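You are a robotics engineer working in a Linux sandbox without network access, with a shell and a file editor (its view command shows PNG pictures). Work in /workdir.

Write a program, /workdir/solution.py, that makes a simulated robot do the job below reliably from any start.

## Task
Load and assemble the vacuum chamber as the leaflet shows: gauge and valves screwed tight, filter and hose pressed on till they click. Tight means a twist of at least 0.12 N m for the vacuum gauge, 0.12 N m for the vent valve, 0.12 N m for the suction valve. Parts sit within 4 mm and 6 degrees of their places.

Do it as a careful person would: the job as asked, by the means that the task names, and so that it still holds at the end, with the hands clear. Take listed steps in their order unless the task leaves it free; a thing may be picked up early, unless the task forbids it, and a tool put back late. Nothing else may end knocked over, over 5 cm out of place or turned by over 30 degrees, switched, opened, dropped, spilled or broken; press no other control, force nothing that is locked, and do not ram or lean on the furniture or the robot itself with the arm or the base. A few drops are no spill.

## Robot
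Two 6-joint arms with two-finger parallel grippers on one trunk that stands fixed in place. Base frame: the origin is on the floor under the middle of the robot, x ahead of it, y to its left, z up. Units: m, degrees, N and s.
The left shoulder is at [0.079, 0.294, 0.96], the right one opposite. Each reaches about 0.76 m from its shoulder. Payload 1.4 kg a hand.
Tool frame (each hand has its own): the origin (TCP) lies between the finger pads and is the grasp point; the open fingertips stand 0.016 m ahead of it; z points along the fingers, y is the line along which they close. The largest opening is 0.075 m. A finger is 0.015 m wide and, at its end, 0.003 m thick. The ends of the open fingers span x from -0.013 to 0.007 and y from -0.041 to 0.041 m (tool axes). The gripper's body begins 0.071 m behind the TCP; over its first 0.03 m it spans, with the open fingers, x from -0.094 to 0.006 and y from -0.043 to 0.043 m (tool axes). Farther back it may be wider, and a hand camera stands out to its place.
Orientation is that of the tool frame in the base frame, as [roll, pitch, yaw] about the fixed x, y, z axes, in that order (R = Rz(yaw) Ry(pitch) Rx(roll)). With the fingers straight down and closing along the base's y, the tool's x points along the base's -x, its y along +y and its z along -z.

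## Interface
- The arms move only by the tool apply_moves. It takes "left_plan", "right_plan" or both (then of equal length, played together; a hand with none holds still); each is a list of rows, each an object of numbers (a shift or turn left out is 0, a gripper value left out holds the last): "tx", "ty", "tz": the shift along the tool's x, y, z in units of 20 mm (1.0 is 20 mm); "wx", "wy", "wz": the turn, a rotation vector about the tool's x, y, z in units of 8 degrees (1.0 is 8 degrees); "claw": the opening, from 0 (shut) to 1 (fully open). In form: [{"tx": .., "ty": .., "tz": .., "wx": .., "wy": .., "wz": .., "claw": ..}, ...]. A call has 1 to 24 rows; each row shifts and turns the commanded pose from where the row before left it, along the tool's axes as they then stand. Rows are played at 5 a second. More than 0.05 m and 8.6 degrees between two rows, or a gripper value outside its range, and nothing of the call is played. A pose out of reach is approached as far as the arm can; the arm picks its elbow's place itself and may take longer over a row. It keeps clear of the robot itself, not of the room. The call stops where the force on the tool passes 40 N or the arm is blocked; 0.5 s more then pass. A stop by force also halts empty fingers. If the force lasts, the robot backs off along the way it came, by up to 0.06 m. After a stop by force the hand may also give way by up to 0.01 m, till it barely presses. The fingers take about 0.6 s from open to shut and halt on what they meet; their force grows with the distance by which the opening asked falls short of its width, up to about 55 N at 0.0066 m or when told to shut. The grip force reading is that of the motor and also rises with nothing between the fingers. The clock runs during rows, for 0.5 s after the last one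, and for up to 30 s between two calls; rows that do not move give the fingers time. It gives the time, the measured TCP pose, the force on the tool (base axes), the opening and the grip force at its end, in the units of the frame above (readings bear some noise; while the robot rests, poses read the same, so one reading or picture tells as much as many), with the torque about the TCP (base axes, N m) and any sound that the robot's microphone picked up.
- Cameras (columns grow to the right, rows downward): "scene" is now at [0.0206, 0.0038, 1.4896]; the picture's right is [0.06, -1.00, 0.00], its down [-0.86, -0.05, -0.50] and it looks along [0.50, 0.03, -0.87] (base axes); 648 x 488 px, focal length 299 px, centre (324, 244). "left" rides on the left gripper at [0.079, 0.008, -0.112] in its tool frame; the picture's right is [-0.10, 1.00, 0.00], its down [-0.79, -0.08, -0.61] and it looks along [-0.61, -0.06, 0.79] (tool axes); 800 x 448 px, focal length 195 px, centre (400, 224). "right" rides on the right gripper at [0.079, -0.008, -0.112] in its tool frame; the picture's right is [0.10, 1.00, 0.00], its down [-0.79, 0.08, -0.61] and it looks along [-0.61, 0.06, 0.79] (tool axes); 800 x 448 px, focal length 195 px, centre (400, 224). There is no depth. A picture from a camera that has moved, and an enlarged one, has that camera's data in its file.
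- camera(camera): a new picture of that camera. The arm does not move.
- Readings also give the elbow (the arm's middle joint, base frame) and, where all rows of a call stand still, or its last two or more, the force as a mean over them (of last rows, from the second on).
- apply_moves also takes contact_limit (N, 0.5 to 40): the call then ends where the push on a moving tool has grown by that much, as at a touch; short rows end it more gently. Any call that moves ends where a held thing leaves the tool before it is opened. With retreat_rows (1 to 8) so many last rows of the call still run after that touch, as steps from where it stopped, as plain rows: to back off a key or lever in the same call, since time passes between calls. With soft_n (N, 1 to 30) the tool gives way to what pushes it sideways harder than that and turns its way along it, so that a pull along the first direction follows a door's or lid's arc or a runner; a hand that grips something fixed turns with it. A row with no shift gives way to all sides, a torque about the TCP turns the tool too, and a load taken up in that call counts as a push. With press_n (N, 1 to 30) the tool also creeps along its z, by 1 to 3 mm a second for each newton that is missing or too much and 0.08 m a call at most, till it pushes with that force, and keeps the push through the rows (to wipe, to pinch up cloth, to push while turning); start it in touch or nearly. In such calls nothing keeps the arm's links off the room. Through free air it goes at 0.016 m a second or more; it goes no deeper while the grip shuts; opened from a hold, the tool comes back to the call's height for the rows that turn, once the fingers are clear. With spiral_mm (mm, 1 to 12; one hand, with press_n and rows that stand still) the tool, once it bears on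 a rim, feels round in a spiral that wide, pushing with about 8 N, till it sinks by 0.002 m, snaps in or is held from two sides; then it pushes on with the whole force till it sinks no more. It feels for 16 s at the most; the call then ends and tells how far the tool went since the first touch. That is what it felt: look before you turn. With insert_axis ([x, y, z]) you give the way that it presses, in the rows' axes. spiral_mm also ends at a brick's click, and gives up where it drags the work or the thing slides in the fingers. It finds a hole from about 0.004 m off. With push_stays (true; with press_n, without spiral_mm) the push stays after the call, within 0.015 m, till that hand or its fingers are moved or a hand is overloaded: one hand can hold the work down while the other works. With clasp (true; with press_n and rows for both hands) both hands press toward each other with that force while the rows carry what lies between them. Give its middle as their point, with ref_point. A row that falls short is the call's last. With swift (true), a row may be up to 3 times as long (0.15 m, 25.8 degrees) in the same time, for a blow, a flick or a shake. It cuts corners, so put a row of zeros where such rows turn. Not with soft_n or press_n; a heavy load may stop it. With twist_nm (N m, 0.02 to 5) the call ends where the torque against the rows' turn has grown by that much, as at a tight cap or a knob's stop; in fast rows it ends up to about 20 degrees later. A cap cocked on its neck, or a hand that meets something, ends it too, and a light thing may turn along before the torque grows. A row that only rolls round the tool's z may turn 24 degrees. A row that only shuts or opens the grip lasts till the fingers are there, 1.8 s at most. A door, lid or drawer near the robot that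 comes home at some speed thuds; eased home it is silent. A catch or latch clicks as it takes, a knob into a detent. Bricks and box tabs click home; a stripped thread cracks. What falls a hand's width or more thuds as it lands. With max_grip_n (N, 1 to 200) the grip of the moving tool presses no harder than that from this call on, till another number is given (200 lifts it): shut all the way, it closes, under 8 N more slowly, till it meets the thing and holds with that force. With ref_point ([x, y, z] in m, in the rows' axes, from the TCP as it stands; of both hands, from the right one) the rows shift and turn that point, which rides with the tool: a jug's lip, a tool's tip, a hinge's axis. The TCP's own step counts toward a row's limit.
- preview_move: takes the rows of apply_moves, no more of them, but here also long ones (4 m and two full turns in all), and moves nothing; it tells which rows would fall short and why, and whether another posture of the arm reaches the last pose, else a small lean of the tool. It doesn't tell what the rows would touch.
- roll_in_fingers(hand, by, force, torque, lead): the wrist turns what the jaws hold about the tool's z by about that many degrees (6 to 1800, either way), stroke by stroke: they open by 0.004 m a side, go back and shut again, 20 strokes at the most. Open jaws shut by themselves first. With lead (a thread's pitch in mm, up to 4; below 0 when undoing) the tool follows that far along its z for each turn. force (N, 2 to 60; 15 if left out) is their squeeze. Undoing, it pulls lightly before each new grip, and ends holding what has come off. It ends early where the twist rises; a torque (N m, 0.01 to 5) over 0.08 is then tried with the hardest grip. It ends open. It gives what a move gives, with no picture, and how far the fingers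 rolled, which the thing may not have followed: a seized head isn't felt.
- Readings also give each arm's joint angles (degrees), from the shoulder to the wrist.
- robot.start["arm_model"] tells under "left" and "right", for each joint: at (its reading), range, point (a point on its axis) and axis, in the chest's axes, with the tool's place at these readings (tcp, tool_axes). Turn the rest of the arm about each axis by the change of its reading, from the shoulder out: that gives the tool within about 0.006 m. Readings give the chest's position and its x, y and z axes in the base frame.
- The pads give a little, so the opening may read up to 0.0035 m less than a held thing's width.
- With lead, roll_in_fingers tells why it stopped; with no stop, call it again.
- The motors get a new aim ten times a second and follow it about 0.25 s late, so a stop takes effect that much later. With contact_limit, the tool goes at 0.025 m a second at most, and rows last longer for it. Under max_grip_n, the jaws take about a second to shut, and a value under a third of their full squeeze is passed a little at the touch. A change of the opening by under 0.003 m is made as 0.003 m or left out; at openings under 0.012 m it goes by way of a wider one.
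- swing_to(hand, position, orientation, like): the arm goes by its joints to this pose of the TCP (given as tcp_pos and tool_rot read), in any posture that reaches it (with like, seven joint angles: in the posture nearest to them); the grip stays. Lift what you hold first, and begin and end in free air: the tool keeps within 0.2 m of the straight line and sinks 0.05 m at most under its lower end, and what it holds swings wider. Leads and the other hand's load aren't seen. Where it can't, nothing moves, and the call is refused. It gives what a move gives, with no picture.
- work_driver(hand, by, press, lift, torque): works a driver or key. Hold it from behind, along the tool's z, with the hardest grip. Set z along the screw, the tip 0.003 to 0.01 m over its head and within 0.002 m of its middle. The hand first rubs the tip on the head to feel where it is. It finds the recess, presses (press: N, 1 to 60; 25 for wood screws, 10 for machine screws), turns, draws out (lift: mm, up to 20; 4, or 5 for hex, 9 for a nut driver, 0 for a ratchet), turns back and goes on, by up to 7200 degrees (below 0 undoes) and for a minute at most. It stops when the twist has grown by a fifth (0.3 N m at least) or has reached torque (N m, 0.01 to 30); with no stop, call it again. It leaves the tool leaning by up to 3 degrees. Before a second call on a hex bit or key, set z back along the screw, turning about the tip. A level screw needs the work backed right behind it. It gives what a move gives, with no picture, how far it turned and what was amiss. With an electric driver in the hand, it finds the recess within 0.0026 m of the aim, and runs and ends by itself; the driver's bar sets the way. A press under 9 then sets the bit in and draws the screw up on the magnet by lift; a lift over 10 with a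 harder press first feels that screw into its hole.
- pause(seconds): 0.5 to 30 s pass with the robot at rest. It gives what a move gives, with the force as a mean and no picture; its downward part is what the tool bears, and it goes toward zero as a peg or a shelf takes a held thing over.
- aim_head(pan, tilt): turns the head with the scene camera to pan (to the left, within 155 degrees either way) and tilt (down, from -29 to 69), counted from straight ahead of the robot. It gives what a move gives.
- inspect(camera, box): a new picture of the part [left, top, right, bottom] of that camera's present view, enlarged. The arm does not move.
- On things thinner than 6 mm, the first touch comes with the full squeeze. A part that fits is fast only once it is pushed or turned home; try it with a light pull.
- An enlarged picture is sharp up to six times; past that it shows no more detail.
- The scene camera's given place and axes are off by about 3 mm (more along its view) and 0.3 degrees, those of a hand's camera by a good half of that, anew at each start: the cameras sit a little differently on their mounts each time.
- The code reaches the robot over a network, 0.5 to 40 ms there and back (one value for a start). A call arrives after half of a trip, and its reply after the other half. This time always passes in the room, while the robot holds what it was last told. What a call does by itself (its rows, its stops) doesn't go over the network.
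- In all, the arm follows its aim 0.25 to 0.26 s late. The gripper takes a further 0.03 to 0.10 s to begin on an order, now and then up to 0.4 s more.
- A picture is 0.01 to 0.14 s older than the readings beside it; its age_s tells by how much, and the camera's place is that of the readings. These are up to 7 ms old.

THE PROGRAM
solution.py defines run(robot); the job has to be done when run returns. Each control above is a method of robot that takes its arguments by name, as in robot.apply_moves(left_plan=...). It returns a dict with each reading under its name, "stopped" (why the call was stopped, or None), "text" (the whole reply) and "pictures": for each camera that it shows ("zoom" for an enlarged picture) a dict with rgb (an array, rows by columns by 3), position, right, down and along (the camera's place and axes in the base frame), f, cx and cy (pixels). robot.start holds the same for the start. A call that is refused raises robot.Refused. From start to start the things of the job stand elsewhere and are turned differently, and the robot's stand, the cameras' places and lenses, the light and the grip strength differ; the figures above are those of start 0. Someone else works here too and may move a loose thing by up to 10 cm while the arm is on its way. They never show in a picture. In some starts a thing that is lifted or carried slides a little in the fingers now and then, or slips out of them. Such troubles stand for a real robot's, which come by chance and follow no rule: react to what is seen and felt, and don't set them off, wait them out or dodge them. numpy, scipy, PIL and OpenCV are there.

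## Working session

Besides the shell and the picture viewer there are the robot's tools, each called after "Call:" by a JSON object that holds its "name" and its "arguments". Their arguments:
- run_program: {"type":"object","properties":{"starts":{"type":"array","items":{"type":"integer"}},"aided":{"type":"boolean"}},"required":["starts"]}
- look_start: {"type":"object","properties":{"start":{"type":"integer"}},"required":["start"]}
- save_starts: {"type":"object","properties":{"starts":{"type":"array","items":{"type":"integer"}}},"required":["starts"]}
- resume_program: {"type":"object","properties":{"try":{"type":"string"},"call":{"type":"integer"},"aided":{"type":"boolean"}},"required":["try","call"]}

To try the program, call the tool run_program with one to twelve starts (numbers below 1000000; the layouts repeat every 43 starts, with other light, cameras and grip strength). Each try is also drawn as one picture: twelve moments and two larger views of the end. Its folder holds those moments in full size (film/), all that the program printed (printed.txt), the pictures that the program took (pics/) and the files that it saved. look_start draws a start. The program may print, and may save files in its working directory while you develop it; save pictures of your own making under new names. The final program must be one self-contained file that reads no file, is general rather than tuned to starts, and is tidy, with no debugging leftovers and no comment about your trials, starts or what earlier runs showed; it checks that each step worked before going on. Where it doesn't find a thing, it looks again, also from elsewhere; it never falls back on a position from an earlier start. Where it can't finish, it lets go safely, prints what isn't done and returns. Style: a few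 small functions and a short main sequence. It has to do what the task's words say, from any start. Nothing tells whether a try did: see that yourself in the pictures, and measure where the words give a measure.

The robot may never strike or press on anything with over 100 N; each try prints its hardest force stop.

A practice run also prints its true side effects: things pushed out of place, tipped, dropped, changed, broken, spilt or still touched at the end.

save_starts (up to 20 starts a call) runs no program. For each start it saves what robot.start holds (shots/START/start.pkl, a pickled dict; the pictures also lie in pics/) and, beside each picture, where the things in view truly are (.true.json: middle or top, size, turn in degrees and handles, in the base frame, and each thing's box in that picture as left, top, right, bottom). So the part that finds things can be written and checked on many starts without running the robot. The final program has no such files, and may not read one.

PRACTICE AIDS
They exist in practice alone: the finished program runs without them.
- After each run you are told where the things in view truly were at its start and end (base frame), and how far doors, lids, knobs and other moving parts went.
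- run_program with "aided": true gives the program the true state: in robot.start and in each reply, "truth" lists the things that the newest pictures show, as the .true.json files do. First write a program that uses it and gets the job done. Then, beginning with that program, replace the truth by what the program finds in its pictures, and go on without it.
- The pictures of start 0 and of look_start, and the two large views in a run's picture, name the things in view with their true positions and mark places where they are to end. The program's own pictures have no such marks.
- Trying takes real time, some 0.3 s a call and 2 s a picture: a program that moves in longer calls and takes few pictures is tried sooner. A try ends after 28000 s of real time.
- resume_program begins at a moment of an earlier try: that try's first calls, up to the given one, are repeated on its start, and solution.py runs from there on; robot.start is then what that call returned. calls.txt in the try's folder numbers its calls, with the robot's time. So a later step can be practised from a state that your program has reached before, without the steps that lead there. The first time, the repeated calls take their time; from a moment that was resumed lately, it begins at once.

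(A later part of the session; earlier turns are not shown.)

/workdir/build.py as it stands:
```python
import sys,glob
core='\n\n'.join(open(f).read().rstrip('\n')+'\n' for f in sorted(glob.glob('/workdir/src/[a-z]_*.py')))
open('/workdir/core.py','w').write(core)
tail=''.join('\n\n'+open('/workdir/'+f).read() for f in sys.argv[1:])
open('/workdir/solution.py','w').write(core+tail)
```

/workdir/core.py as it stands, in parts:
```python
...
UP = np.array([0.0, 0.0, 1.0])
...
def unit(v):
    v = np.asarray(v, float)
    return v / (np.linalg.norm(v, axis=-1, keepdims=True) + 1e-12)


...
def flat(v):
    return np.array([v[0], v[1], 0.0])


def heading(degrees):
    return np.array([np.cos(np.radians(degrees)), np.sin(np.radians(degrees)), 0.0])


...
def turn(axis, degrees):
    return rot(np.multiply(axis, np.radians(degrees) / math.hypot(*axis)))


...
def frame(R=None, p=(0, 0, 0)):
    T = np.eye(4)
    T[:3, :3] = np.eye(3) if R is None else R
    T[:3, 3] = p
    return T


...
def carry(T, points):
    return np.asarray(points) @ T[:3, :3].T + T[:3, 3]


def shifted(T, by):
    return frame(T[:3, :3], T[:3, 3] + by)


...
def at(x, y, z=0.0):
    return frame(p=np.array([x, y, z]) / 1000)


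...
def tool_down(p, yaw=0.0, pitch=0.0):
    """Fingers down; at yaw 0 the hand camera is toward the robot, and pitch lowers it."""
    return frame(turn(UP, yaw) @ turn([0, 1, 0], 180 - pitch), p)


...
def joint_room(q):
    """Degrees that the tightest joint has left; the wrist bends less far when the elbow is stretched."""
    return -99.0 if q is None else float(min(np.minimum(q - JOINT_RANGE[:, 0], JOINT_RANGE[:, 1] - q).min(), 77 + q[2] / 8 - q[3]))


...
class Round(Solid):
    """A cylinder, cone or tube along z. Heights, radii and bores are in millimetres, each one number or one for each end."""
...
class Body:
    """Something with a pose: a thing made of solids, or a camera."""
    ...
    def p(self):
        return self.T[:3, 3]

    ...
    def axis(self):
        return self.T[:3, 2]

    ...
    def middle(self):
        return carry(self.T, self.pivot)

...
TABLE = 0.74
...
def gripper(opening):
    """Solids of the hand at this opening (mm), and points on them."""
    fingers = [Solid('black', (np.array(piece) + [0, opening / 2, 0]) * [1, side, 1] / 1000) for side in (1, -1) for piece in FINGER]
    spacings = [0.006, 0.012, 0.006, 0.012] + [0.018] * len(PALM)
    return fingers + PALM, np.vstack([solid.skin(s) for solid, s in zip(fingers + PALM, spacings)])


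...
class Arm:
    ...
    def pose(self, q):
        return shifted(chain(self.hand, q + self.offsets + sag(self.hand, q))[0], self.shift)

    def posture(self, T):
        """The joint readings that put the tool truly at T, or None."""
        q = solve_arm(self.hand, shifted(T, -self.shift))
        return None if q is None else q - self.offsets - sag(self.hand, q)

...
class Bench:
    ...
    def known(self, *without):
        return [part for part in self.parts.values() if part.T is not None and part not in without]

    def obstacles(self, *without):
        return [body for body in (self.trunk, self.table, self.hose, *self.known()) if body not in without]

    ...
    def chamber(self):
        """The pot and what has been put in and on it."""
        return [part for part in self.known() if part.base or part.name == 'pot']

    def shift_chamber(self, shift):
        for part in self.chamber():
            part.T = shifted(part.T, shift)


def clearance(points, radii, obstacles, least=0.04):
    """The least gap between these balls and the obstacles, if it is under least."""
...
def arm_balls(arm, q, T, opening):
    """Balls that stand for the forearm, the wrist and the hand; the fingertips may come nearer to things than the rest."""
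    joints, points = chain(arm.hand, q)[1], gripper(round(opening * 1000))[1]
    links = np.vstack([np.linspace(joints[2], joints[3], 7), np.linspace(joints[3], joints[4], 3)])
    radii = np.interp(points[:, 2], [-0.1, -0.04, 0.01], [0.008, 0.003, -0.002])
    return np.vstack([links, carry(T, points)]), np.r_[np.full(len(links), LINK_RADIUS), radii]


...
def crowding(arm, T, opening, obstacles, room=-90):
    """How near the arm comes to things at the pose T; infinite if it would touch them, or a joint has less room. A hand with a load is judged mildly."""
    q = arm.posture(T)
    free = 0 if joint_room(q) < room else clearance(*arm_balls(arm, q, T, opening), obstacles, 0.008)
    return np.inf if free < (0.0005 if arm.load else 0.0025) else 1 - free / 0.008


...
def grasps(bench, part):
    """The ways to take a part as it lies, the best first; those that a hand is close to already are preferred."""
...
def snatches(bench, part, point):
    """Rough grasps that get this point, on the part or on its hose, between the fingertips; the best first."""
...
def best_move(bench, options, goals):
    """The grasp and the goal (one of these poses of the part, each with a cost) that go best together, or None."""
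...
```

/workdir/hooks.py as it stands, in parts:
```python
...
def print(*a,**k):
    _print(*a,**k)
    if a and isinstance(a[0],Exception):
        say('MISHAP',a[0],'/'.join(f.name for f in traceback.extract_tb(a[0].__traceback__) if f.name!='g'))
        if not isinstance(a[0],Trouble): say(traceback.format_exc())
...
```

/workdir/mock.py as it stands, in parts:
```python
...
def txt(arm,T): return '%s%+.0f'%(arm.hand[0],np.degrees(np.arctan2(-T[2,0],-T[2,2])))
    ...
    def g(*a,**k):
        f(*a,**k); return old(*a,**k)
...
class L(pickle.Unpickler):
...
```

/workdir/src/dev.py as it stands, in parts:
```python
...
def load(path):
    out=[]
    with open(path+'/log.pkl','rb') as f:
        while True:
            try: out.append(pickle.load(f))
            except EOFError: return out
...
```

```bash
cd /workdir && cat src/c_shapes.py src/d_fit.py
```

```text
# ---------------------------------------------------------------- shapes

# Log brightness, red against green and yellow against blue, each compared with the grey bench: mean and spread.
COLOURS = {
    'grey': ((0, 0, 0), None),
    'black': ((-0.65, 0, -0.03), (0.3, 0.08, 0.11)),
    'white': ((0.75, 0, 0), (0.27, 0.08, 0.1)),
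    'brass': ((-0.2, 0.3, 0.85), (0.7, 0.14, 0.27)),
    'tan': ((0.14, 0.25, 0.47), (0.35, 0.07, 0.13)),
    'wood': ((0.45, 0.1, 0.27), (0.3, 0.1, 0.12)),
    'red': ((0, 1.0, 0.55), (0.6, 0.33, 0.22)),
    'blue': ((0, -0.37, -0.85), (0.6, 0.2, 0.35)),
    'green': ((0, -0.75, 0.18), (0.6, 0.28, 0.18)),
    'purple': ((-0.1, 0.35, -0.55), (0.7, 0.18, 0.24)),
}


def ring_points(radius, z, n, phase=0.0):
    a = np.radians(phase) + np.arange(n) * 2 * np.pi / n
    return np.c_[radius * np.cos(a), radius * np.sin(a), np.full(n, z)]


def planes(corners):
    return np.unique(ConvexHull(corners).equations.round(7), axis=0).astype(np.float32)


def segment(a, b, spacing):
    n = max(1, int(length(b - a) / spacing))
    return np.c_[a + np.outer((np.arange(n) + 0.5) / n, b - a), np.tile(unit(b - a), (n, 1))]


class Solid:
    """A convex piece of one colour, with its corners in metres."""
    place = np.eye(4)

    def __init__(self, colour, corners):
        self.colour, self.corners = colour, np.array(corners, float)
        self.planes, self.bore = planes(self.corners), None

    def moved(self, T):
        solid = copy(self)
        solid.corners, solid.place = carry(T, self.corners), T @ self.place
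        solid.planes, solid.bore = [None if faces is None else np.float32(faces @ inv(T)) for faces in (self.planes, self.bore)]
        return solid

    def edges(self, eye, spacing):
        """Points on the edges and the edges' directions."""
        on = np.abs(self.corners @ self.planes[:, :3].T + self.planes[:, 3]) < 1e-5
        pairs = zip(*np.nonzero(np.triu(on.astype(int) @ on.T >= 2, 1)))
        return [segment(self.corners[i], self.corners[j], spacing) for i, j in pairs]

    def distance(self, points):
        outside = (self.planes[:, :3] @ points.T + self.planes[:, 3:]).max(0)
        return outside if self.bore is None else np.maximum(outside, -(self.bore[:, :3] @ points.T + self.bore[:, 3:]).max(0))

    def skin(self, spacing):
        """Points all over the surface."""
        points = []
        for corners in self.corners[ConvexHull(self.corners).simplices]:
            n = int(np.ptp(corners, axis=0).max() / spacing) + 1
            points.append(np.array([(i, j, n - i - j) for i in range(n + 1) for j in range(n + 1 - i)]) @ corners / n)
        points = np.vstack([self.corners, *points])
        first = np.unique((points / spacing).round(), axis=0, return_index=True)[1]
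        return points[np.union1d(first, np.arange(len(self.corners)))]


class Round(Solid):
    """A cylinder, cone or tube along z. Heights, radii and bores are in millimetres, each one number or one for each end."""

    def __init__(self, colour, z, radius, bore=None, place=np.eye(4)):
        self.place, n = place, 48 if np.max(radius) > 50 else 20
        self.ends, *inner = [np.c_[z, np.broadcast_to(r, 2)] / 1000 for r in (radius, bore) if r is not None]
        self.rings = np.vstack([self.ends, *inner])
        hull = lambda ends: carry(place, np.vstack([ring_points(r * (1 + 3.3 / n ** 2), h, n) for h, r in ends]))
        super().__init__(colour, hull(self.ends))
        if inner:
            self.bore = planes(hull(inner[0]))
            self.bore = self.bore[np.abs(self.bore[:, :3] @ place[:3, 2]) < 0.99]

    def edges(self, eye, spacing):
        found = []
        for z, r in self.rings:
            n = max(12, int(2 * np.pi * r / spacing))
            found.append(np.c_[ring_points(r, z, n), ring_points(1, 0, n, 90)])
        (z0, r0), (z1, r1) = self.ends
        eye = carry(inv(self.place), eye)
        cosine = (r0 + (r1 - r0) * (eye[2] - z0) / (z1 - z0)) / (np.hypot(*eye[:2]) + 1e-9)
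        for side in (-1, 1) if abs(cosine) < 1 else ():
            out = heading(bearing(eye) + side * np.degrees(np.arccos(cosine)))
            found.append(segment(out * r0 + UP * z0, out * r1 + UP * z1, spacing))
        return [np.c_[carry(self.place, e[:, :3]), e[:, 3:] @ self.place[:3, :3].T] for e in found]


def box(colour, x, y, z):
    return Solid(colour, np.array(list(product(x, y, z))) / 1000)


def hexagon(colour, z0, z1, flats, phase=0.0, bevel=0.0):
    rings = {(z0, flats - 2 * bevel), (z0 + bevel, flats), (z1 - bevel, flats), (z1, flats - 2 * bevel)}
    return Solid(colour, np.vstack([ring_points(width / 3 ** 0.5, z, 6, phase) for z, width in sorted(rings)]) / 1000)


def span(faces, eye, rays, shrink):
    """Where rays enter and leave a convex piece, and through which faces."""
    toward = rays @ faces[:, :3].T
    t = -(faces[:, :3] @ eye + faces[:, 3] + np.float32(shrink)) / np.where(toward == 0, np.float32(1e-12), toward)
    enter, leave = np.where(toward < 0, t, -9), np.where(toward >= 0, t, 9)
    return enter.max(1), leave.min(1), enter.argmax(1), leave.argmin(1)


def spread(tilt=0.0, spin=0.0, sideways=0.0, height=0.0, axes=np.eye(3)):
    """Uncertainty of a pose about and along these axes, from degrees and millimetres; the tilt may be one number or one for each axis."""
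    return np.kron(np.eye(2), axes) * np.r_[np.radians([*np.broadcast_to(tilt, 2), spin]), np.array([sideways, sideways, height]) / 1000]


class Body:
    """Something with a pose: a thing made of solids, or a camera."""

    def __init__(self, T, solids=()):
        self.T, self.pivot = T, np.zeros(3)
        if solids:
            self.shape(solids)

    def shape(self, solids):
        self.solids, self.corners = solids, np.vstack([s.corners for s in solids])
        self.pivot = (self.corners.min(0) + self.corners.max(0)) / 2
        self.radius = np.linalg.norm(self.corners - self.pivot, axis=1).max()

    @property
    def p(self):
        return self.T[:3, 3]

    @property
    def axis(self):
        return self.T[:3, 2]

    @property
    def middle(self):
        return carry(self.T, self.pivot)

    @property
    def hull(self):
        return carry(self.T, self.corners)

    def nudge(self, twist):
        R, middle = rot(twist[:3]), self.middle
        self.T = frame(R, middle + twist[3:] - R @ middle) @ self.T

    def distance(self, points):
        local = carry(inv(self.T), points)
        return np.min([solid.distance(local) for solid in self.solids], axis=0)

    def hit(self, eye, rays, shrink=0.0):
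        """Distance, colour and surface normal of what each ray from the eye meets first."""
        eye, rays = np.float32(carry(inv(self.T), eye)), np.float32(rays @ self.T[:3, :3])
        depth, colour, normal = np.full(len(rays), 9.0), np.zeros((len(rays), 3)), np.zeros((len(rays), 3))
        if not (np.linalg.norm(np.cross(rays, self.pivot - eye), axis=1) < self.radius + 0.002).any():
            return depth, colour, normal
        for solid in self.solids:
            t, out, face, _ = span(solid.planes, eye, rays, shrink)
            facing = solid.planes[face, :3]
            if solid.bore is not None:
                a, b, _, face = span(solid.bore, eye, rays, -shrink)
                hollow = (a < t) & (t < b)
                t, facing = np.where(hollow, b, t), np.where(hollow[:, None], -solid.bore[face, :3], facing)
            first = (t > 0) & (t < out) & (t < depth)
            depth[first], colour[first], normal[first] = t[first], COLOURS[solid.colour][0], facing[first]
        return depth, colour, normal


class Cloud:
    """Points that stand for a thin, bent thing."""
    middle, radius = np.zeros(3), np.inf

    def __init__(self, points):
        self.points = np.reshape(points, (-1, 3))
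        self.tree = KDTree(self.points)

    def spaced(self, middle, nearest, farthest):
        """Some of the points, 15 mm apart, that are so far from middle; the nearest first."""
        chosen = []
        for point in sorted(self.points, key=lambda point: length(point - middle)):
            if nearest < length(point - middle) < farthest and all(length(point - other) > 0.015 for other in chosen):
                chosen.append(self.points[self.tree.query_ball_point(point, 0.007)].mean(0))
        return chosen

    def distance(self, points):
        distances = points[:, 2] - self.points[:, 2].max(initial=0)
        low = distances < 0.06
        distances[low] = self.tree.query(points[low], distance_upper_bound=0.1)[0]
        return distances
# ---------------------------------------------------------------- pictures, and fitting shapes to them

class Picture:
    def __init__(self, rgb, f, centre, camera):
        self.rgb, self.f, self.centre, self.camera = rgb, f, centre, camera
        self.size, self.half = np.array(rgb.shape[1::-1]), None
        self.maps = cv2.transform(np.float32(rgb), np.array([[1 / 3, 1 / 3, 1 / 3], [1, -1, 0], [0.5, 0.5, -1]]))
        cv2.GaussianBlur(self.maps, (0, 0), 0.7, dst=self.maps)
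        level = self.maps[..., :1] + np.float32(4 + 0.1 * np.median(rgb[::8, ::8, 1]))
        self.maps /= level
        np.log(level, out=self.maps[..., :1])
        self.cast = np.median(self.maps[::8, ::8], (0, 1)) * np.float32([0, 1, 1])

    @classmethod
    def of(cls, data):
        axes = Rotation.from_matrix(np.c_[data['right'], data['down'], data['along']]).as_matrix()
        return cls(data['rgb'], data['f'], np.array([data['cx'], data['cy']]) - 0.5, Body(frame(axes, data['position'])))

    def scale(self, point):
        """Pixels for each metre at this point."""
        return self.f / max(carry(inv(self.camera.T), point)[2], 0.02)

    def reduced(self, point, scale):
        """This picture, halved till it has no more than that scale at the point."""
        if self.scale(point) <= scale or self.size.min() < 60:
            return self
        if self.half is None:
            w, h = self.size // 2
            small = cv2.resize(np.float32(self.rgb[:2 * h, :2 * w]), (w, h), interpolation=cv2.INTER_AREA)
            self.half = Picture(small, self.f / 2, (self.centre - 0.5) / 2, self.camera)
        self.half.camera = self.camera
        return self.half.reduced(point, scale)

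    def project(self, points):
        local = carry(inv(self.camera.T), points)
        return self.centre + self.f * local[..., :2] / np.maximum(local[..., 2:], 1e-3)

    def rays(self, pixels):
        pixels = np.asarray(pixels, float)
        return unit(np.concatenate([(pixels - self.centre) / self.f, np.ones_like(pixels[..., :1])], -1) @ self.camera.T[:3, :3].T)

    def on_level(self, pixels, z):
        rays = self.rays(pixels)
        return self.camera.p + rays * (z - self.camera.p[2]) / np.minimum(rays[..., 2:], -1e-3)

    def inside(self, pixels, border=3):
        return ((pixels > border) & (pixels < self.size - 1 - border)).all(-1)

    def sample(self, pixels):
        return cv2.remap(self.maps, np.float32(pixels), None, cv2.INTER_LINEAR, borderMode=cv2.BORDER_REPLICATE)

    def box_around(self, points):
        """The part of this picture, a sixth of it at least, that shows these points."""
        pixels = np.clip(self.project(points), 0, self.size)
        half = self.size * np.clip((np.ptp(pixels, axis=0) / self.size).max() * 1.25, 1 / 6, 1) / 2
        middle = np.clip((pixels.min(0) + pixels.max(0)) / 2, half, self.size - half)
        return [int(round(x)) for x in (*(middle - half), *(middle + half))]


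def crests(response):
    """How clear an edge each place of a response is (0 to 1), apart from its two ends."""
    mid = response[:, 1:-1]
    return mid ** 2 / (mid ** 2 + 0.12 ** 2) * (mid >= response[:, :-2]) * (mid > response[:, 2:])


class Outline:
    """The edges of a body that a picture should show, and the change of colour across each."""

    def __init__(self, picture, body, blockers=()):
        self.picture, self.body = picture, body
        eye, scale = picture.camera.p, picture.scale(body.middle)
        self.spacing = max(body.radius / 22, 2.5 / scale)
        self.local = np.vstack([e for solid in body.solids for e in solid.edges(carry(inv(body.T), eye), self.spacing)])
        self.keep(picture.inside(self.pixels()))
        for other, shrink in [(body, 0.0002 + body.radius / 400)] + [(b, -0.001) for b in blockers if b is not body]:
            sight = self.points() - eye
            self.keep(other.hit(eye, unit(sight), shrink)[0] > np.linalg.norm(sight, axis=1))
        aside = self.normals() * (0.0004 + body.radius / 300) * scale
        (near, behind, a), (far, ahead, b) = [body.hit(eye, picture.rays(self.pixels() + s * aside)) for s in (-1, 1)]
        real = (np.abs(ahead - behind).sum(1) > 0) | ((a * b).sum(1) < 0.8) | (np.abs(near - far) > 0.006)
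        self.keep(real)
        self.contrast = (ahead - behind)[real]
        self.weight = np.where(self.contrast.any(1) | (np.maximum(near, far)[real] > 8), 1.0, 0.5)

    def keep(self, mask):
        self.local = self.local[mask]

    def points(self):
        return carry(self.body.T, self.local[:, :3])

    def pixels(self):
        return self.picture.project(self.points())

    def normals(self):
        along = unit(self.picture.project(carry(self.body.T, self.local[:, :3] + 1e-4 * self.local[:, 3:])) - self.pixels())
        return along[:, ::-1] * [1, -1]

    def response(self, reach):
        """How much each place across each edge, up to reach pixels away, looks like that edge."""
        normals, steps = self.normals(), np.arange(-reach - 1, reach + 2)
        strip = self.pixels()[:, None] + normals[:, None] * steps[:, None]
        along = (normals[:, ::-1] * [1, -1])[:, None]
        colours = sum(self.picture.sample(strip + k * along) for k in (-1.5, 0, 1.5)) / 3
        change = colours[:, 2:] - colours[:, :-2]
        size = np.linalg.norm(change, axis=2)
        wanted = np.maximum((change * unit(self.contrast)[:, None]).sum(2), 0)
        return np.where(self.contrast.any(1)[:, None], 0.2 * size + 0.8 * wanted, 0.7 * size)

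    def offsets(self, reach):
        """Pixels from each edge point to the edge that is seen, and how clear that edge is."""
        response = self.response(reach + 1)
        mid, before, after = response[:, 1:-1], response[:, :-2], response[:, 2:]
        steps, clear = np.arange(-reach, reach + 1), crests(response)
        best = np.arange(len(mid)), (clear * mid ** 0.3 * np.exp(-(steps / reach) ** 2)).argmax(1)
        bend = np.minimum(before[best] + after[best] - 2 * mid[best], -1e-6)
        return steps[best[1]] + np.clip((before[best] - after[best]) / (2 * bend), -0.5, 0.5), clear[best]

    def slopes(self):
        """Pixels across the edge for each metre that its point moves."""
        camera = self.picture.camera
        local, normals = carry(inv(camera.T), self.points()), self.normals()
        slope = np.c_[normals, -(normals * local[:, :2]).sum(1) / local[:, 2]] * self.picture.f / local[:, 2:]
        return slope @ camera.T[:3, :3].T

    def seen(self):
        """How well each edge point is seen where it should be (0 to 1)."""
        offset, clear = self.offsets(3)
        return clear * np.exp(-(offset / 1.8) ** 2)

    def agreement(self):
        return float(np.average(self.seen(), weights=self.weight)) if len(self.local) >= 8 else 0.0

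    def evidence(self):
        """The length of outline, as the camera sees it, that is found; less some for what is missed."""
        sight = unit(self.local[:, :3] - carry(inv(self.body.T), self.picture.camera.p))
        lengths = self.spacing * np.linalg.norm(np.cross(sight, self.local[:, 3:]), axis=1)
        return float(lengths * self.weight @ (self.seen() - 0.15)) if len(self.local) else 0.0


def agreement(picture, body, blockers=()):
    return Outline(picture.reduced(body.middle, 3500), body, blockers).agreement()


def best_shift(picture, bodies, blockers, likely, doubt):
    """The shift, within some doubt (m) of the likely one, that lays the bodies' outlines best on edges; and the share that is missed."""
    shifts = np.mgrid[-9:9.1:0.75, -9:9.1:0.75, -7.5:7.6:1.5].reshape(3, -1).T / 1000 @ align(UP, picture.camera.p - bodies[0].middle).T
    score, total = np.zeros(len(shifts)), 0
    for body in bodies:
        outline = Outline(picture.reduced(body.middle, 3000), body, blockers)
        if len(outline.local):
            steps = np.rint(np.float32(shifts + likely) @ np.float32(outline.slopes().T)).astype(np.int32)
            reach, weight = np.abs(steps).max(), outline.weight * outline.spacing / 0.005
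            clear = ndimage.gaussian_filter1d(crests(outline.response(reach + 1)), 1.2) * 3
            score, total = score + clear[np.arange(len(clear)), steps + reach] @ weight, total + weight.sum()
    best = np.argmax(score / (total + 60) - (shifts ** 2).sum(1) / (8 * doubt) ** 2)
    return likely + shifts[best], (total - score[best]) / (total + 30)


def fit(picture, body, doubt, blockers, reaches, seen=None):
    """Moves a body till its outline lies on edges, sought within each reach (mm) in turn; or moves the camera, by the bodies that are seen."""
    moved = np.zeros(6)
    for millimetres in reaches:
        outlines = [Outline(picture.reduced(b.middle, 6500 / millimetres), b, [*blockers, *(seen or [])]) for b in seen or [body]]
        for _ in range(4):
            H, g = np.eye(6), -moved
            for o in (o for o in outlines if len(o.local)):
                reach = max(2, round(millimetres / 1000 * o.picture.scale(o.body.middle)))
                (offset, clear), slope = o.offsets(reach), o.slopes() * (-1 if seen else 1)
                J = np.c_[np.cross(o.points() - body.middle, slope), slope] @ doubt
                w = o.weight * clear / (1 + (2.5 * offset / reach) ** 2) ** 2 / (0.4 * reach) ** 2 * min(1, 60 / len(offset))
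                H, g = H + J.T @ (J * w[:, None]), g + J.T @ (w * offset)
            step = np.linalg.solve(H, g)
            moved += step
            body.nudge(doubt @ step)
```

```bash
cd /workdir && python build.py >/dev/null; grep -n "draw_pot\|search suct\|search filt\|survey" runs/037_start27/out.txt | head -8 | cut -c1-150; grep -n "draw_pot\|search filt\|survey" runs/037_start25/out.txt | head -6| cut -c1-150; cat > st.py <<'E'
import mock; from mock import *
def state(run,n):
    B,tag=L(open('runs/%s/state_%d.pkl'%(run,n),'rb')).load(); mock.B=B
    for a in B.arms: a.robot=None
    return B,tag
E
cat > q2.py <<'E'
from st import *
for run,n,name in (('037_start27',155,'suction valve'),('037_start25',137,'filter'),('037_start17',217,'suction valve')):
    B,tag=state(run,n); part,pot=B.parts[name],B.parts['pot']
    if '17' in run: part.T=frame(turn(UP,90)@turn([0,1,0],91),(0.589,0.013,0.753))
    print(run,tag,'part',part.middle.round(3),'axis',part.axis.round(2),'pot',pot.p.round(3),len(grasps(B,part)),[ (p.name,p.p.round(2)) for p in B.known() if p.name in('leaflet','pump')])
    opts=grasps(B,pot); print('pot grasps',len(opts)); others=B.obstacles(*B.chamber(),B.table,B.hose)
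    for w in (90,135,180,225,270):
      way=heading(w); in_line=[g for g in opts if abs(way@unit(flat(carry(pot.T,g.pose[:3,3])-pot.p)))>0.9]
      for d in (0.04,):
        B.shift_chamber(d*way); print(w,d,len(in_line),round(clearance(carry(pot.T,pot.skin),0,others),3),bool(best_move(B,in_line,[(pot.T,0)])),len(grasps(B,part)),len(snatches(B,part,part.middle))); B.shift_chamber(-d*way)
    T=pot.T; ch=B.chamber(); B.shift_chamber(np.array([-0.3,0,0])); print('no pot',[(txt(g.arm,part.T@g.pose),round(g.cost,1)) for g in grasps(B,part)][:12])
E
time python q2.py
```

```text
2:[11 7s] < survey carr 2 gask 2 pump ? leaf ? firs 2 seco 3 lid 4 pot 1 hold 3 gaug 3 suct 17 vent 3 filt 4 coup 7
66:[114 235s]  < search suction valve 0.28 [288.4 628.6   5.6] tilt 116/91
67:[114 235s] < survey gask 2 pump ? leaf 7 lid 4 pot 2 hold 3 gaug 3 suct 691 vent 3 filt 4 coup 7
72:[122 271s] < search suction valve 0.39 [16.5 17.5  5.9] tilt 106/91
74:[132 286s] < search suction valve 0.71 [-3.2 -2.1  1.5] tilt 89/91
75:[132 286s] > draw_pot_off suction valve
86:[155 330s]  < search suction valve 0.30 [284.  627.7   6.1] tilt 119/91
87:[155 330s] < survey gask 2 pump ? leaf 7 lid 4 pot 0 hold 3 gaug 3 suct 688 vent 3 filt 4 coup 7
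2:[12 7s] < survey carr 3 gask 2 pump ? leaf ? firs 2 seco 2 lid 2 pot 5 hold 2 gaug 2 suct 5 vent 3 filt 3 coup 9
72:[137 293s] < survey gask 2 pump ? leaf 23 lid 2 pot 1 hold 2 gaug 2 suct 5 vent 4 filt 3 coup 9
80:[137 293s] > draw_pot_off filter
89:[146 293s] < survey gask 2 pump ? leaf 24 lid 2 pot 1 hold 2 gaug 2 suct 5 vent 3 filt 3 coup 9
91:[146 293s] > draw_pot_off filter
100:[155 293s] < survey gask 2 pump ? leaf 23 lid 2 pot 1 hold 2 gaug 2 suct 5 vent 4 filt 3 coup 9
037_start27 suction valve part [0.858 0.641 0.756] axis [ 0.75  0.44 -0.49] pot [0.463 0.049 0.741] 0 [('pump', array([0.76, 0.21, 0.74])), ('leaflet', array([ 0.67, -0.15,  0.74]))]
pot grasps 105
90 0.04 30 0.04 True 0 0
135 0.04 40 0.04 True 0 0
180 0.04 35 0.04 True 0 0
225 0.04 35 0.012 True 0 0
270 0.04 30 0.005 True 0 0
no pot []
037_start25 filter part [0.612 0.006 0.75 ] axis [ 0.83  0.55 -0.07] pot [0.492 0.091 0.742] 0 [('pump', array([0.72, 0.33, 0.74])), ('leaflet', array([ 0.69, -0.05,  0.74]))]
pot grasps 78
90 0.04 14 0.01 True 0 2
135 0.04 26 0.034 True 0 0
180 0.04 20 0.04 True 0 0
225 0.04 18 0.017 True 0 0
270 0.04 14 0.012 True 0 0
no pot [('l+45', np.float64(4.0))]
037_start17 suction valve part [0.589 0.04  0.751] axis [ 0.    1.   -0.02] pot [0.469 0.045 0.74 ] 0 [('pump', array([0.72, 0.17, 0.74])), ('leaflet', array([ 0.69, -0.16,  0.74]))]
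pot grasps 91
90 0.04 17 0.016 True 4 0
135 0.04 29 0.04 True 9 1
180 0.04 20 0.027 True 31 4
225 0.04 25 0.019 True 12 5
270 0.04 17 0.015 True 0 0
no pot [('l+45', np.float64(2.8)), ('r+45', np.float64(2.8)), ('l+30', np.float64(3.1)), ('l-11', np.float64(3.7)), ('l-21', np.float64(3.7)), ('l+41', np.float64(3.9)), ('l-11', np.float64(3.9)), ('l+31', np.float64(4.0)), ('l-11', np.float64(4.1)), ('l+21', np.float64(4.1)), ('l-21', np.float64(4.1)), ('l+41', np.float64(4.1))]
real	0m18.076s
user	0m18.087s
sys	0m0.104s
```

```bash
cd /workdir && python - <<'E'
import sys; sys.path.insert(0,'src')
import dev
for s,n in ((17,'suction'),(27,'suction'),(25,'filter')):
    L=dev.load('runs/037_start%d'%s); print([t for t in L[0]['reply']['truth'] if n in t['name'] or 'leaf' in t['name']])
E
ls runs/037_start17/pics | sed -n '150,175p' | tr '\n' ' '; python - <<'E'
import cv2,numpy as np
ims=[]
for s in (17,27,25):
    import glob
    f=sorted(glob.glob('/workdir/runs/037_start%d/film/*.png'%s))[-1]; a=cv2.imread(f); ims.append(cv2.resize(a[60:290,200:480],None,fx=2.2,fy=2.2,interpolation=cv2.INTER_CUBIC))
cv2.imwrite('/workdir/v/m.jpg',np.hstack(ims))
E
```

```text
[{'name': 'suction valve', 'centre': [0.595, 0.032, 0.75], 'size': [0.024, 0.026, 0.054], 'yaw': 161.0, 'tilt': 91, 'foot_top_z': [0.733, 0.767]}]
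[{'name': 'suction valve', 'centre': [0.574, 0.013, 0.75], 'size': [0.024, 0.026, 0.054], 'yaw': -71.0, 'tilt': 91, 'foot_top_z': [0.733, 0.767]}]
[{'name': 'air filter', 'centre': [0.615, 0.005, 0.749], 'size': [0.018, 0.018, 0.034], 'yaw': 123.0, 'tilt': 92, 'foot_top_z': [0.736, 0.762]}]
176_zoom.png 177_zoom.json 177_zoom.png 180_zoom.json 180_zoom.png 182_zoom.json 182_zoom.png 186_zoom.json 186_zoom.png 188_zoom.json 188_zoom.png 189_zoom.json 189_zoom.png 194_zoom.json 194_zoom.png 195_zoom.json 195_zoom.png 200_zoom.json 200_zoom.png 201_zoom.json 201_zoom.png 204_zoom.json 204_zoom.png 207_zoom.json 207_zoom.png 211_zoom.json 
```

View /workdir/v/m.jpg

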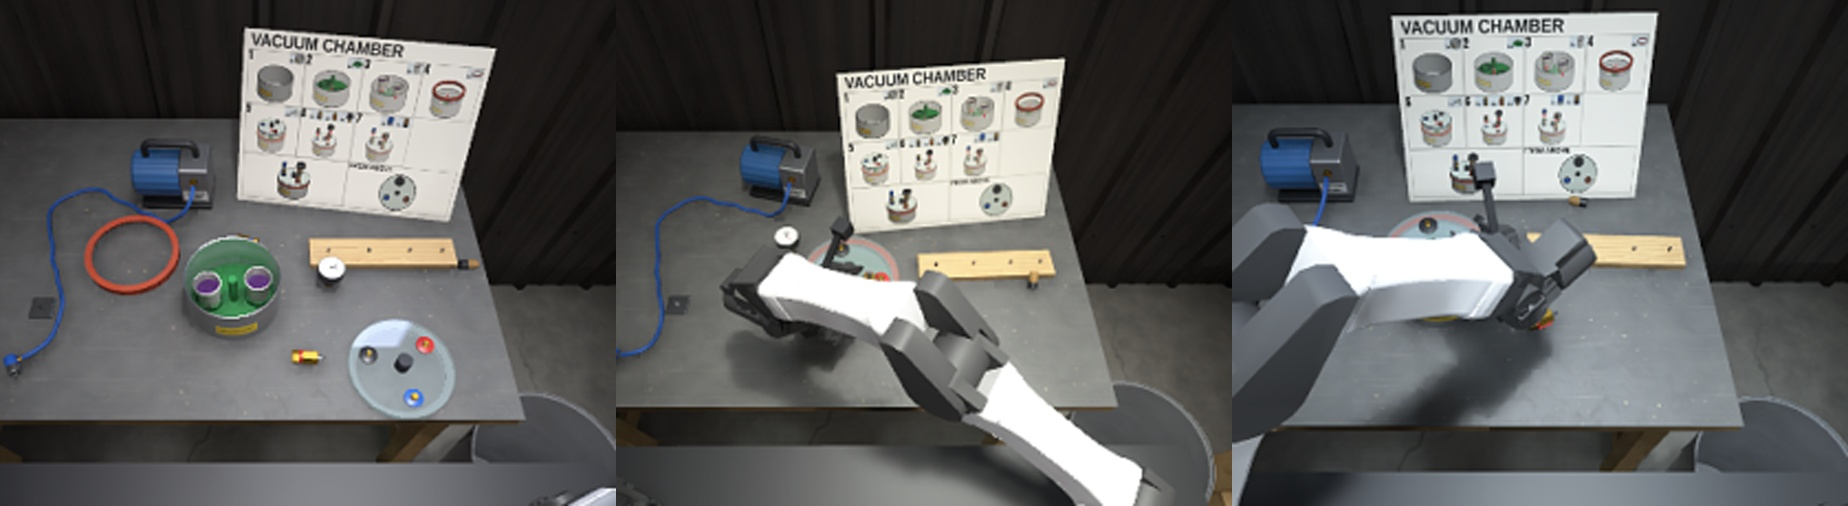

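```bash
cd /workdir && cat > q2.py <<'E'
from st import *
for run,n,name,c,b in (('037_start27',155,'suction valve',(0.571,0.011,0.752),19),('037_start25',137,'filter',(0.612,0.006,0.75),33),('037_start17',217,'suction valve',(0.589,0.04,0.754),71)):
  for flip in (0,180):
    B,tag=state(run,n); part,pot=B.parts[name],B.parts['pot']
    R=turn(UP,b+flip)@turn([0,1,0],91); part.T=frame(R,np.array(c)-R@part.pivot)
    print(run,flip,'now',len(grasps(B,part)),len(snatches(B,part,part.middle)),end=' ')
    for k in ('gauge','vent valve','filter'):
        if k!=name: B.parts[k].T=None
    print('alone',len(grasps(B,part)),len(snatches(B,part,part.middle)),end=' | ')
    others=B.obstacles(*B.chamber(),B.table,B.hose)
    for w in (135,180,225):
      way=heading(w)
      for d in (0.04,0.08):
        B.shift_chamber(d*way); print(w,d,round(clearance(carry(pot.T,pot.skin),0,others),3),len(grasps(B,part)),end='; '); B.shift_chamber(-d*way)
    print()
E
time python q2.py
```

```text
037_start27 0 now 0 0 alone 0 0 | 135 0.04 0.04 8; 135 0.08 0.04 48; 180 0.04 0.04 1; 180 0.08 0.04 4; 225 0.04 0.021 0; 225 0.08 0.035 3; 
037_start27 180 now 0 0 alone 0 0 | 135 0.04 0.04 8; 135 0.08 0.04 42; 180 0.04 0.04 1; 180 0.08 0.04 4; 225 0.04 0.025 1; 225 0.08 0.035 3; 
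037_start25 0 now 0 0 alone 1 6 | 135 0.04 0.034 4; 135 0.08 0.028 4; 180 0.04 0.04 4; 180 0.08 0.04 5; 225 0.04 0.04 0; 225 0.08 0.04 1; 
037_start25 180 now 0 0 alone 1 7 | 135 0.04 0.034 4; 135 0.08 0.028 4; 180 0.04 0.04 4; 180 0.08 0.04 5; 225 0.04 0.04 0; 225 0.08 0.04 0; 
037_start17 0 now 0 0 alone 0 0 | 135 0.04 0.04 3; 135 0.08 0.04 6; 180 0.04 0.04 1; 180 0.08 0.04 6; 225 0.04 0.04 0; 225 0.08 0.04 2; 
037_start17 180 now 0 0 alone 0 0 | 135 0.04 0.04 3; 135 0.08 0.04 7; 180 0.04 0.04 1; 180 0.08 0.04 7; 225 0.04 0.04 0; 225 0.08 0.04 4; 
real	0m31.974s
user	0m32.089s
sys	0m0.068s
```

```bash
cd /workdir && cat > q3.py <<'E'
from st import *
def sweeps(bench, part, way, far=0.07):
    found, obstacles = [], bench.obstacles(part)
    behind = flat(part.middle) + way * (((part.hull - part.middle) @ way).min() - 0.016)
    for yaw, pitch, roll, arm in product(range(0, 360, 15), range(-30, 46, 15), range(-45, 46, 15), bench.arms):
        T = tool_down(behind, yaw, pitch) @ frame(turn([1, 0, 0], roll)) @ at(0, 0, -12)
        if T[2,2]>-0.5 or joint_room(arm.posture(shifted(T,TABLE*UP)))<2: continue
        T = shifted(T, UP * (TABLE + 0.002 - carry(T, gripper(12)[1])[:, 2].min()))
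        if T[2,3]>TABLE+0.022: continue
        cost = crowding(arm, T, 0.012, [*obstacles, part], 4)
        for P in (shifted(T, 0.04 * UP), shifted(T, way * far), shifted(T, way * far / 2), shifted(T, way * far + 0.03 * UP)):
            cost = cost + crowding(arm, P, 0.012, obstacles, 4) if cost < np.inf else cost
        if cost < np.inf: found.append((round(cost,1), arm.hand[0], yaw, pitch, roll))
    return sorted(found)
for run,n,name,c,b in (('037_start27',155,'suction valve',(0.571,0.011,0.752),19),('037_start25',137,'filter',(0.612,0.006,0.75),33),('037_start17',217,'suction valve',(0.589,0.04,0.754),71),('037_start6',814,'coupler',None,0)):
    B,tag=state(run,n); part,pot=B.parts[name],B.parts['pot']
    if c: R=turn(UP,b)@turn([0,1,0],91); part.T=frame(R,np.array(c)-R@part.pivot)
    print(run,part.middle.round(3))
    here=part.T
    for w in range(0,360,30):
        way=heading(w); t=time.time()
        room=min(clearance(carry(shifted(here,way*d),part.skin),0,B.obstacles(part,B.table,B.hose)) for d in (0.02,0.04,0.06))
        if room<0.003: continue
        s=sweeps(B,part,way); part.T=shifted(here,0.055*way); g=len(grasps(B,part)) if s else -1; part.T=here
        print(' ',w,round(room,3),len(s),s[:2],'onward',g,'%.1fs'%(time.time()-t))
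E
time python q3.py
```

```text
037_start27 [0.571 0.011 0.752]
  30 0.007 0 [] onward -1 0.6s
  60 0.011 0 [] onward -1 0.6s
  240 0.008 0 [] onward -1 0.5s
  270 0.011 0 [] onward -1 0.5s
  300 0.018 0 [] onward -1 0.6s
  330 0.012 0 [] onward -1 0.7s
037_start25 [0.612 0.006 0.75 ]
  30 0.008 0 [] onward -1 0.5s
  60 0.027 0 [] onward -1 0.4s
  90 0.024 0 [] onward -1 0.4s
  180 0.015 0 [] onward -1 0.3s
  210 0.014 0 [] onward -1 0.3s
  300 0.021 0 [] onward -1 0.4s
  330 0.009 0 [] onward -1 0.5s
037_start17 [0.589 0.04  0.754]
  0 0.035 0 [] onward -1 0.6s
  30 0.01 0 [] onward -1 0.6s
  60 0.029 0 [] onward -1 0.5s
  90 0.022 0 [] onward -1 0.4s
  240 0.012 0 [] onward -1 0.4s
  270 0.029 0 [] onward -1 0.5s
  300 0.038 0 [] onward -1 0.6s
  330 0.04 0 [] onward -1 0.6s
037_start6 [0.195 0.341 0.751]
  0 0.04 0 [] onward -1 0.6s
  30 0.04 0 [] onward -1 0.7s
  60 0.04 3 [(np.float64(1.5), 'l', 270, 0, 45), (np.float64(1.5), 'l', 270, 15, 45)] onward 2 1.5s
  90 0.04 28 [(np.float64(1.5), 'l', 60, 0, -45), (np.float64(1.5), 'l', 75, 0, -45)] onward 0 1.7s
  120 0.04 16 [(np.float64(1.5), 'l', 75, 0, -45), (np.float64(1.5), 'l', 75, 15, -45)] onward 0 1.7s
  150 0.04 6 [(np.float64(1.7), 'l', 90, 0, -45), (np.float64(1.7), 'l', 90, 15, -45)] onward 0 1.7s
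  180 0.04 6 [(np.float64(1.6), 'l', 90, 0, -45), (np.float64(1.6), 'l', 270, 0, 45)] onward 0 1.5s
  210 0.04 10 [(np.float64(1.5), 'l', 75, 0, -45), (np.float64(1.5), 'l', 90, 0, -45)] onward 0 1.4s
  240 0.04 11 [(np.float64(1.5), 'l', 75, 0, -45), (np.float64(1.5), 'l', 75, 15, -45)] onward 0 1.3s
  270 0.04 28 [(np.float64(1.5), 'l', 60, -30, -15), (np.float64(1.5), 'l', 60, -15, -30)] onward 0 1.2s
  300 0.04 6 [(np.float64(1.5), 'l', 90, 0, -45), (np.float64(1.5), 'l', 90, 15, -45)] onward 1 1.1s
  330 0.04 0 [] onward -1 0.6s
real	0m25.970s
user	0m26.053s
sys	0m0.064s
```

```bash
cd /workdir && cat > q4.py <<'E'
from st import *
from collections import Counter
for run,n,name,c,b,ws in (('037_start27',155,'suction valve',(0.571,0.011,0.752),19,(270,60)),('037_start25',137,'filter',(0.612,0.006,0.75),33,(210,90)),('037_start17',217,'suction valve',(0.589,0.04,0.754),71,(270,90))):
  B,tag=state(run,n); part,pot=B.parts[name],B.parts['pot']; bench=B
  R=turn(UP,b)@turn([0,1,0],91); part.T=frame(R,np.array(c)-R@part.pivot)
  for w in ws:
    way=heading(w); C=Counter(); obstacles=bench.obstacles(part); ok=[]
    behind = flat(part.middle) + way * (((part.hull - part.middle) @ way).min() - 0.016)
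    for yaw, pitch, roll, arm in product(range(0, 360, 15), range(-30, 56, 10), range(-50, 51, 10), bench.arms):
        T = tool_down(behind, yaw, pitch) @ frame(turn([1, 0, 0], roll)) @ at(0, 0, -12)
        if T[2,2]>-0.5 or joint_room(arm.posture(shifted(T,TABLE*UP)))<2: continue
        T = shifted(T, UP * (TABLE + 0.002 - carry(T, gripper(12)[1])[:, 2].min()))
        if T[2,3]>TABLE+0.022: C['table']+=1; continue
        q=arm.posture(T)
        if joint_room(q)<4: C['room']+=1; continue
        bad=[getattr(o,'name','other') for o in [*obstacles,part] if clearance(*arm_balls(arm,q,T,0.012),[o])<0.0025]
        if bad: C[arm.hand[0]+' '+'+'.join(bad)]+=1; continue
        far=0
        for d in np.arange(0.01,0.09,0.01):
            if crowding(arm,shifted(T,way*d),0.012,obstacles,4)==np.inf: break
            far=d
        ok.append((round(far,2),arm.hand[0],yaw,pitch,roll,crowding(arm,shifted(T,0.04*UP),0.012,obstacles,4)<9))
    print(run,w,C.most_common(7),len(ok),sorted(ok)[-3:])
E
time python q4.py
```

```text
037_start27 270 [('table', 122), ('l carrier+first cup+second cup+pot', 100), ('l pot', 85), ('r carrier+first cup+second cup+pot', 73), ('l first cup+pot', 63), ('room', 35), ('l carrier+first cup+pot', 30)] 2 [(0, 'l', 30, -10, 30, False), (0, 'l', 30, -10, 40, False)]
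037_start27 60 [('table', 134), ('r pot', 69), ('l carrier+first cup+second cup+pot+suction valve', 46), ('l second cup+pot+gauge', 43), ('r second cup+pot+gauge', 42), ('l carrier+first cup+second cup+pot', 42), ('r pot+gauge', 40)] 30 [(np.float64(0.04), 'r', 345, 0, -40, True), (np.float64(0.05), 'r', 315, 0, -20, True), (np.float64(0.08), 'r', 315, -10, -30, True)]
037_start25 210 [('table', 77), ('l pot+filter', 31), ('r first cup+pot+filter', 25), ('r pot+filter', 18), ('r carrier+first cup+pot+filter', 18), ('l first cup+pot+filter', 17), ('l pot', 16)] 0 []
037_start25 90 [('table', 96), ('r gauge', 31), ('r pot+gauge', 29), ('l first cup+pot+filter', 25), ('r pot', 25), ('l pot+gauge', 21), ('r first cup+pot+gauge', 20)] 28 [(np.float64(0.04), 'r', 120, 40, 30, True), (np.float64(0.04), 'r', 330, 0, -40, True), (np.float64(0.07), 'r', 300, -10, -30, True)]
037_start17 270 [('table', 100), ('l pot', 86), ('l carrier+first cup+second cup+pot', 63), ('l first cup+pot', 48), ('l carrier+first cup+pot', 48), ('r carrier+first cup+second cup+pot', 38), ('r carrier+first cup+second cup+pot+suction valve', 22)] 8 [(np.float64(0.01), 'l', 60, -10, 20, True), (np.float64(0.02), 'l', 30, 10, 20, True), (np.float64(0.02), 'l', 45, -10, 30, True)]
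037_start17 90 [('table', 108), ('l carrier+first cup+second cup+pot+suction valve', 37), ('r second cup+pot', 32), ('l second cup+pot+suction valve', 27), ('r pot', 26), ('l pot+suction valve', 26), ('r carrier+first cup+second cup+pot+suction valve', 26)] 6 [(0, 'r', 345, 0, -50, True), (np.float64(0.01), 'r', 300, -10, -30, True), (np.float64(0.03), 'r', 315, -10, -30, True)]
real	0m13.190s
user	0m13.265s
sys	0m0.064s
```

```bash
cd /workdir && cat > q2.py <<'E'
from st import *
for run,n,name,c,b in (('037_start27',155,'suction valve',(0.571,0.011,0.752),19),('037_start25',137,'filter',(0.612,0.006,0.75),33),('037_start17',217,'suction valve',(0.589,0.04,0.754),71)):
    B,tag=state(run,n); part,pot=B.parts[name],B.parts['pot']
    R=turn(UP,b)@turn([0,1,0],91); part.T=frame(R,np.array(c)-R@part.pivot)
    print(run,pot.p.round(3))
    others=B.obstacles(*B.chamber(),B.table,B.hose); G_=B.parts['gauge'].T
    for w in (120,150,180,210):
      way=heading(w)
      for d in (0.08,0.12):
        B.shift_chamber(d*way); g=len(grasps(B,part)); B.parts['gauge'].T=None; gs=grasps(B,part); B.parts['gauge'].T=G_
        closed = [Body(pot.T, [Round('grey', (74, 100), 87), Round('grey', (100, 150), 72)])]
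        print('  ',w,d,'room',round(clearance(carry(pot.T,pot.skin),0,others),3),'grasps',g,'no gauge',len(gs),'closed',sum(crowding(x.arm,part.T@x.pose,x.opening,closed)<np.inf for x in gs),[(txt(x.arm,part.T@x.pose),round(float(x.cost),1)) for x in gs[:2]]); B.shift_chamber(-d*way)
E
time python q2.py
```

```text
037_start27 [0.463 0.049 0.741]
   120 0.08 room 0.04 grasps 42 no gauge 42 closed 33 [('r+29', 2.1), ('l+39', 2.1)]
   120 0.12 room 0.04 grasps 51 no gauge 51 closed 50 [('r+29', 2.1), ('l+39', 2.1)]
   150 0.08 room 0.04 grasps 34 no gauge 34 closed 29 [('r+29', 2.1), ('l+39', 2.1)]
   150 0.12 room 0.04 grasps 52 no gauge 52 closed 52 [('r+29', 2.1), ('l+39', 2.1)]
   180 0.08 room 0.04 grasps 4 no gauge 4 closed 2 [('l+45', 2.8), ('l+30', 2.9)]
   180 0.12 room 0.04 grasps 25 no gauge 25 closed 20 [('r+29', 2.1), ('l+39', 2.1)]
   210 0.08 room 0.012 grasps 3 no gauge 3 closed 2 [('l+45', 2.8), ('l+30', 2.9)]
   210 0.12 room 0.003 grasps 3 no gauge 3 closed 2 [('l+45', 2.8), ('l+30', 2.9)]
037_start25 [0.492 0.091 0.742]
   120 0.08 room 0.008 grasps 0 no gauge 4 closed 4 [('r+39', 2.9), ('r+39', 3.0)]
   120 0.12 room -0.001 grasps 0 no gauge 4 closed 4 [('r+39', 2.9), ('r+39', 3.0)]
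   150 0.08 room 0.04 grasps 0 no gauge 4 closed 4 [('r+39', 2.9), ('r+39', 3.0)]
   150 0.12 room 0.04 grasps 1 no gauge 5 closed 5 [('r+39', 2.9), ('r+39', 3.0)]
   180 0.08 room 0.04 grasps 1 no gauge 5 closed 5 [('r+39', 2.9), ('r+39', 3.0)]
   180 0.12 room 0.04 grasps 1 no gauge 5 closed 5 [('r+39', 2.9), ('r+39', 3.0)]
   210 0.08 room 0.016 grasps 1 no gauge 5 closed 5 [('r+39', 2.9), ('r+39', 3.0)]
   210 0.12 room -0.006 grasps 1 no gauge 5 closed 5 [('r+39', 2.9), ('r+39', 3.0)]
037_start17 [0.469 0.045 0.74 ]
   120 0.08 room 0.019 grasps 0 no gauge 6 closed 6 [('r+39', 3.4), ('r+39', 4.1)]
   120 0.12 room 0.015 grasps 0 no gauge 6 closed 6 [('r+39', 3.4), ('r+39', 4.1)]
   150 0.08 room 0.04 grasps 0 no gauge 6 closed 6 [('r+39', 3.4), ('r+39', 4.1)]
   150 0.12 room 0.04 grasps 0 no gauge 6 closed 6 [('r+39', 3.4), ('r+39', 4.1)]
   180 0.08 room 0.016 grasps 0 no gauge 6 closed 6 [('r+39', 3.4), ('r+39', 4.1)]
   180 0.12 room 0.013 grasps 1 no gauge 7 closed 6 [('l+30', 3.1), ('r+39', 3.4)]
   210 0.08 room -0.004 grasps 0 no gauge 6 closed 6 [('r+39', 3.4), ('r+39', 4.1)]
   210 0.12 room -0.002 grasps 2 no gauge 8 closed 8 [('l+30', 2.7), ('l+45', 2.8)]
real	0m28.164s
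user	0m28.272s
sys	0m0.063s
```

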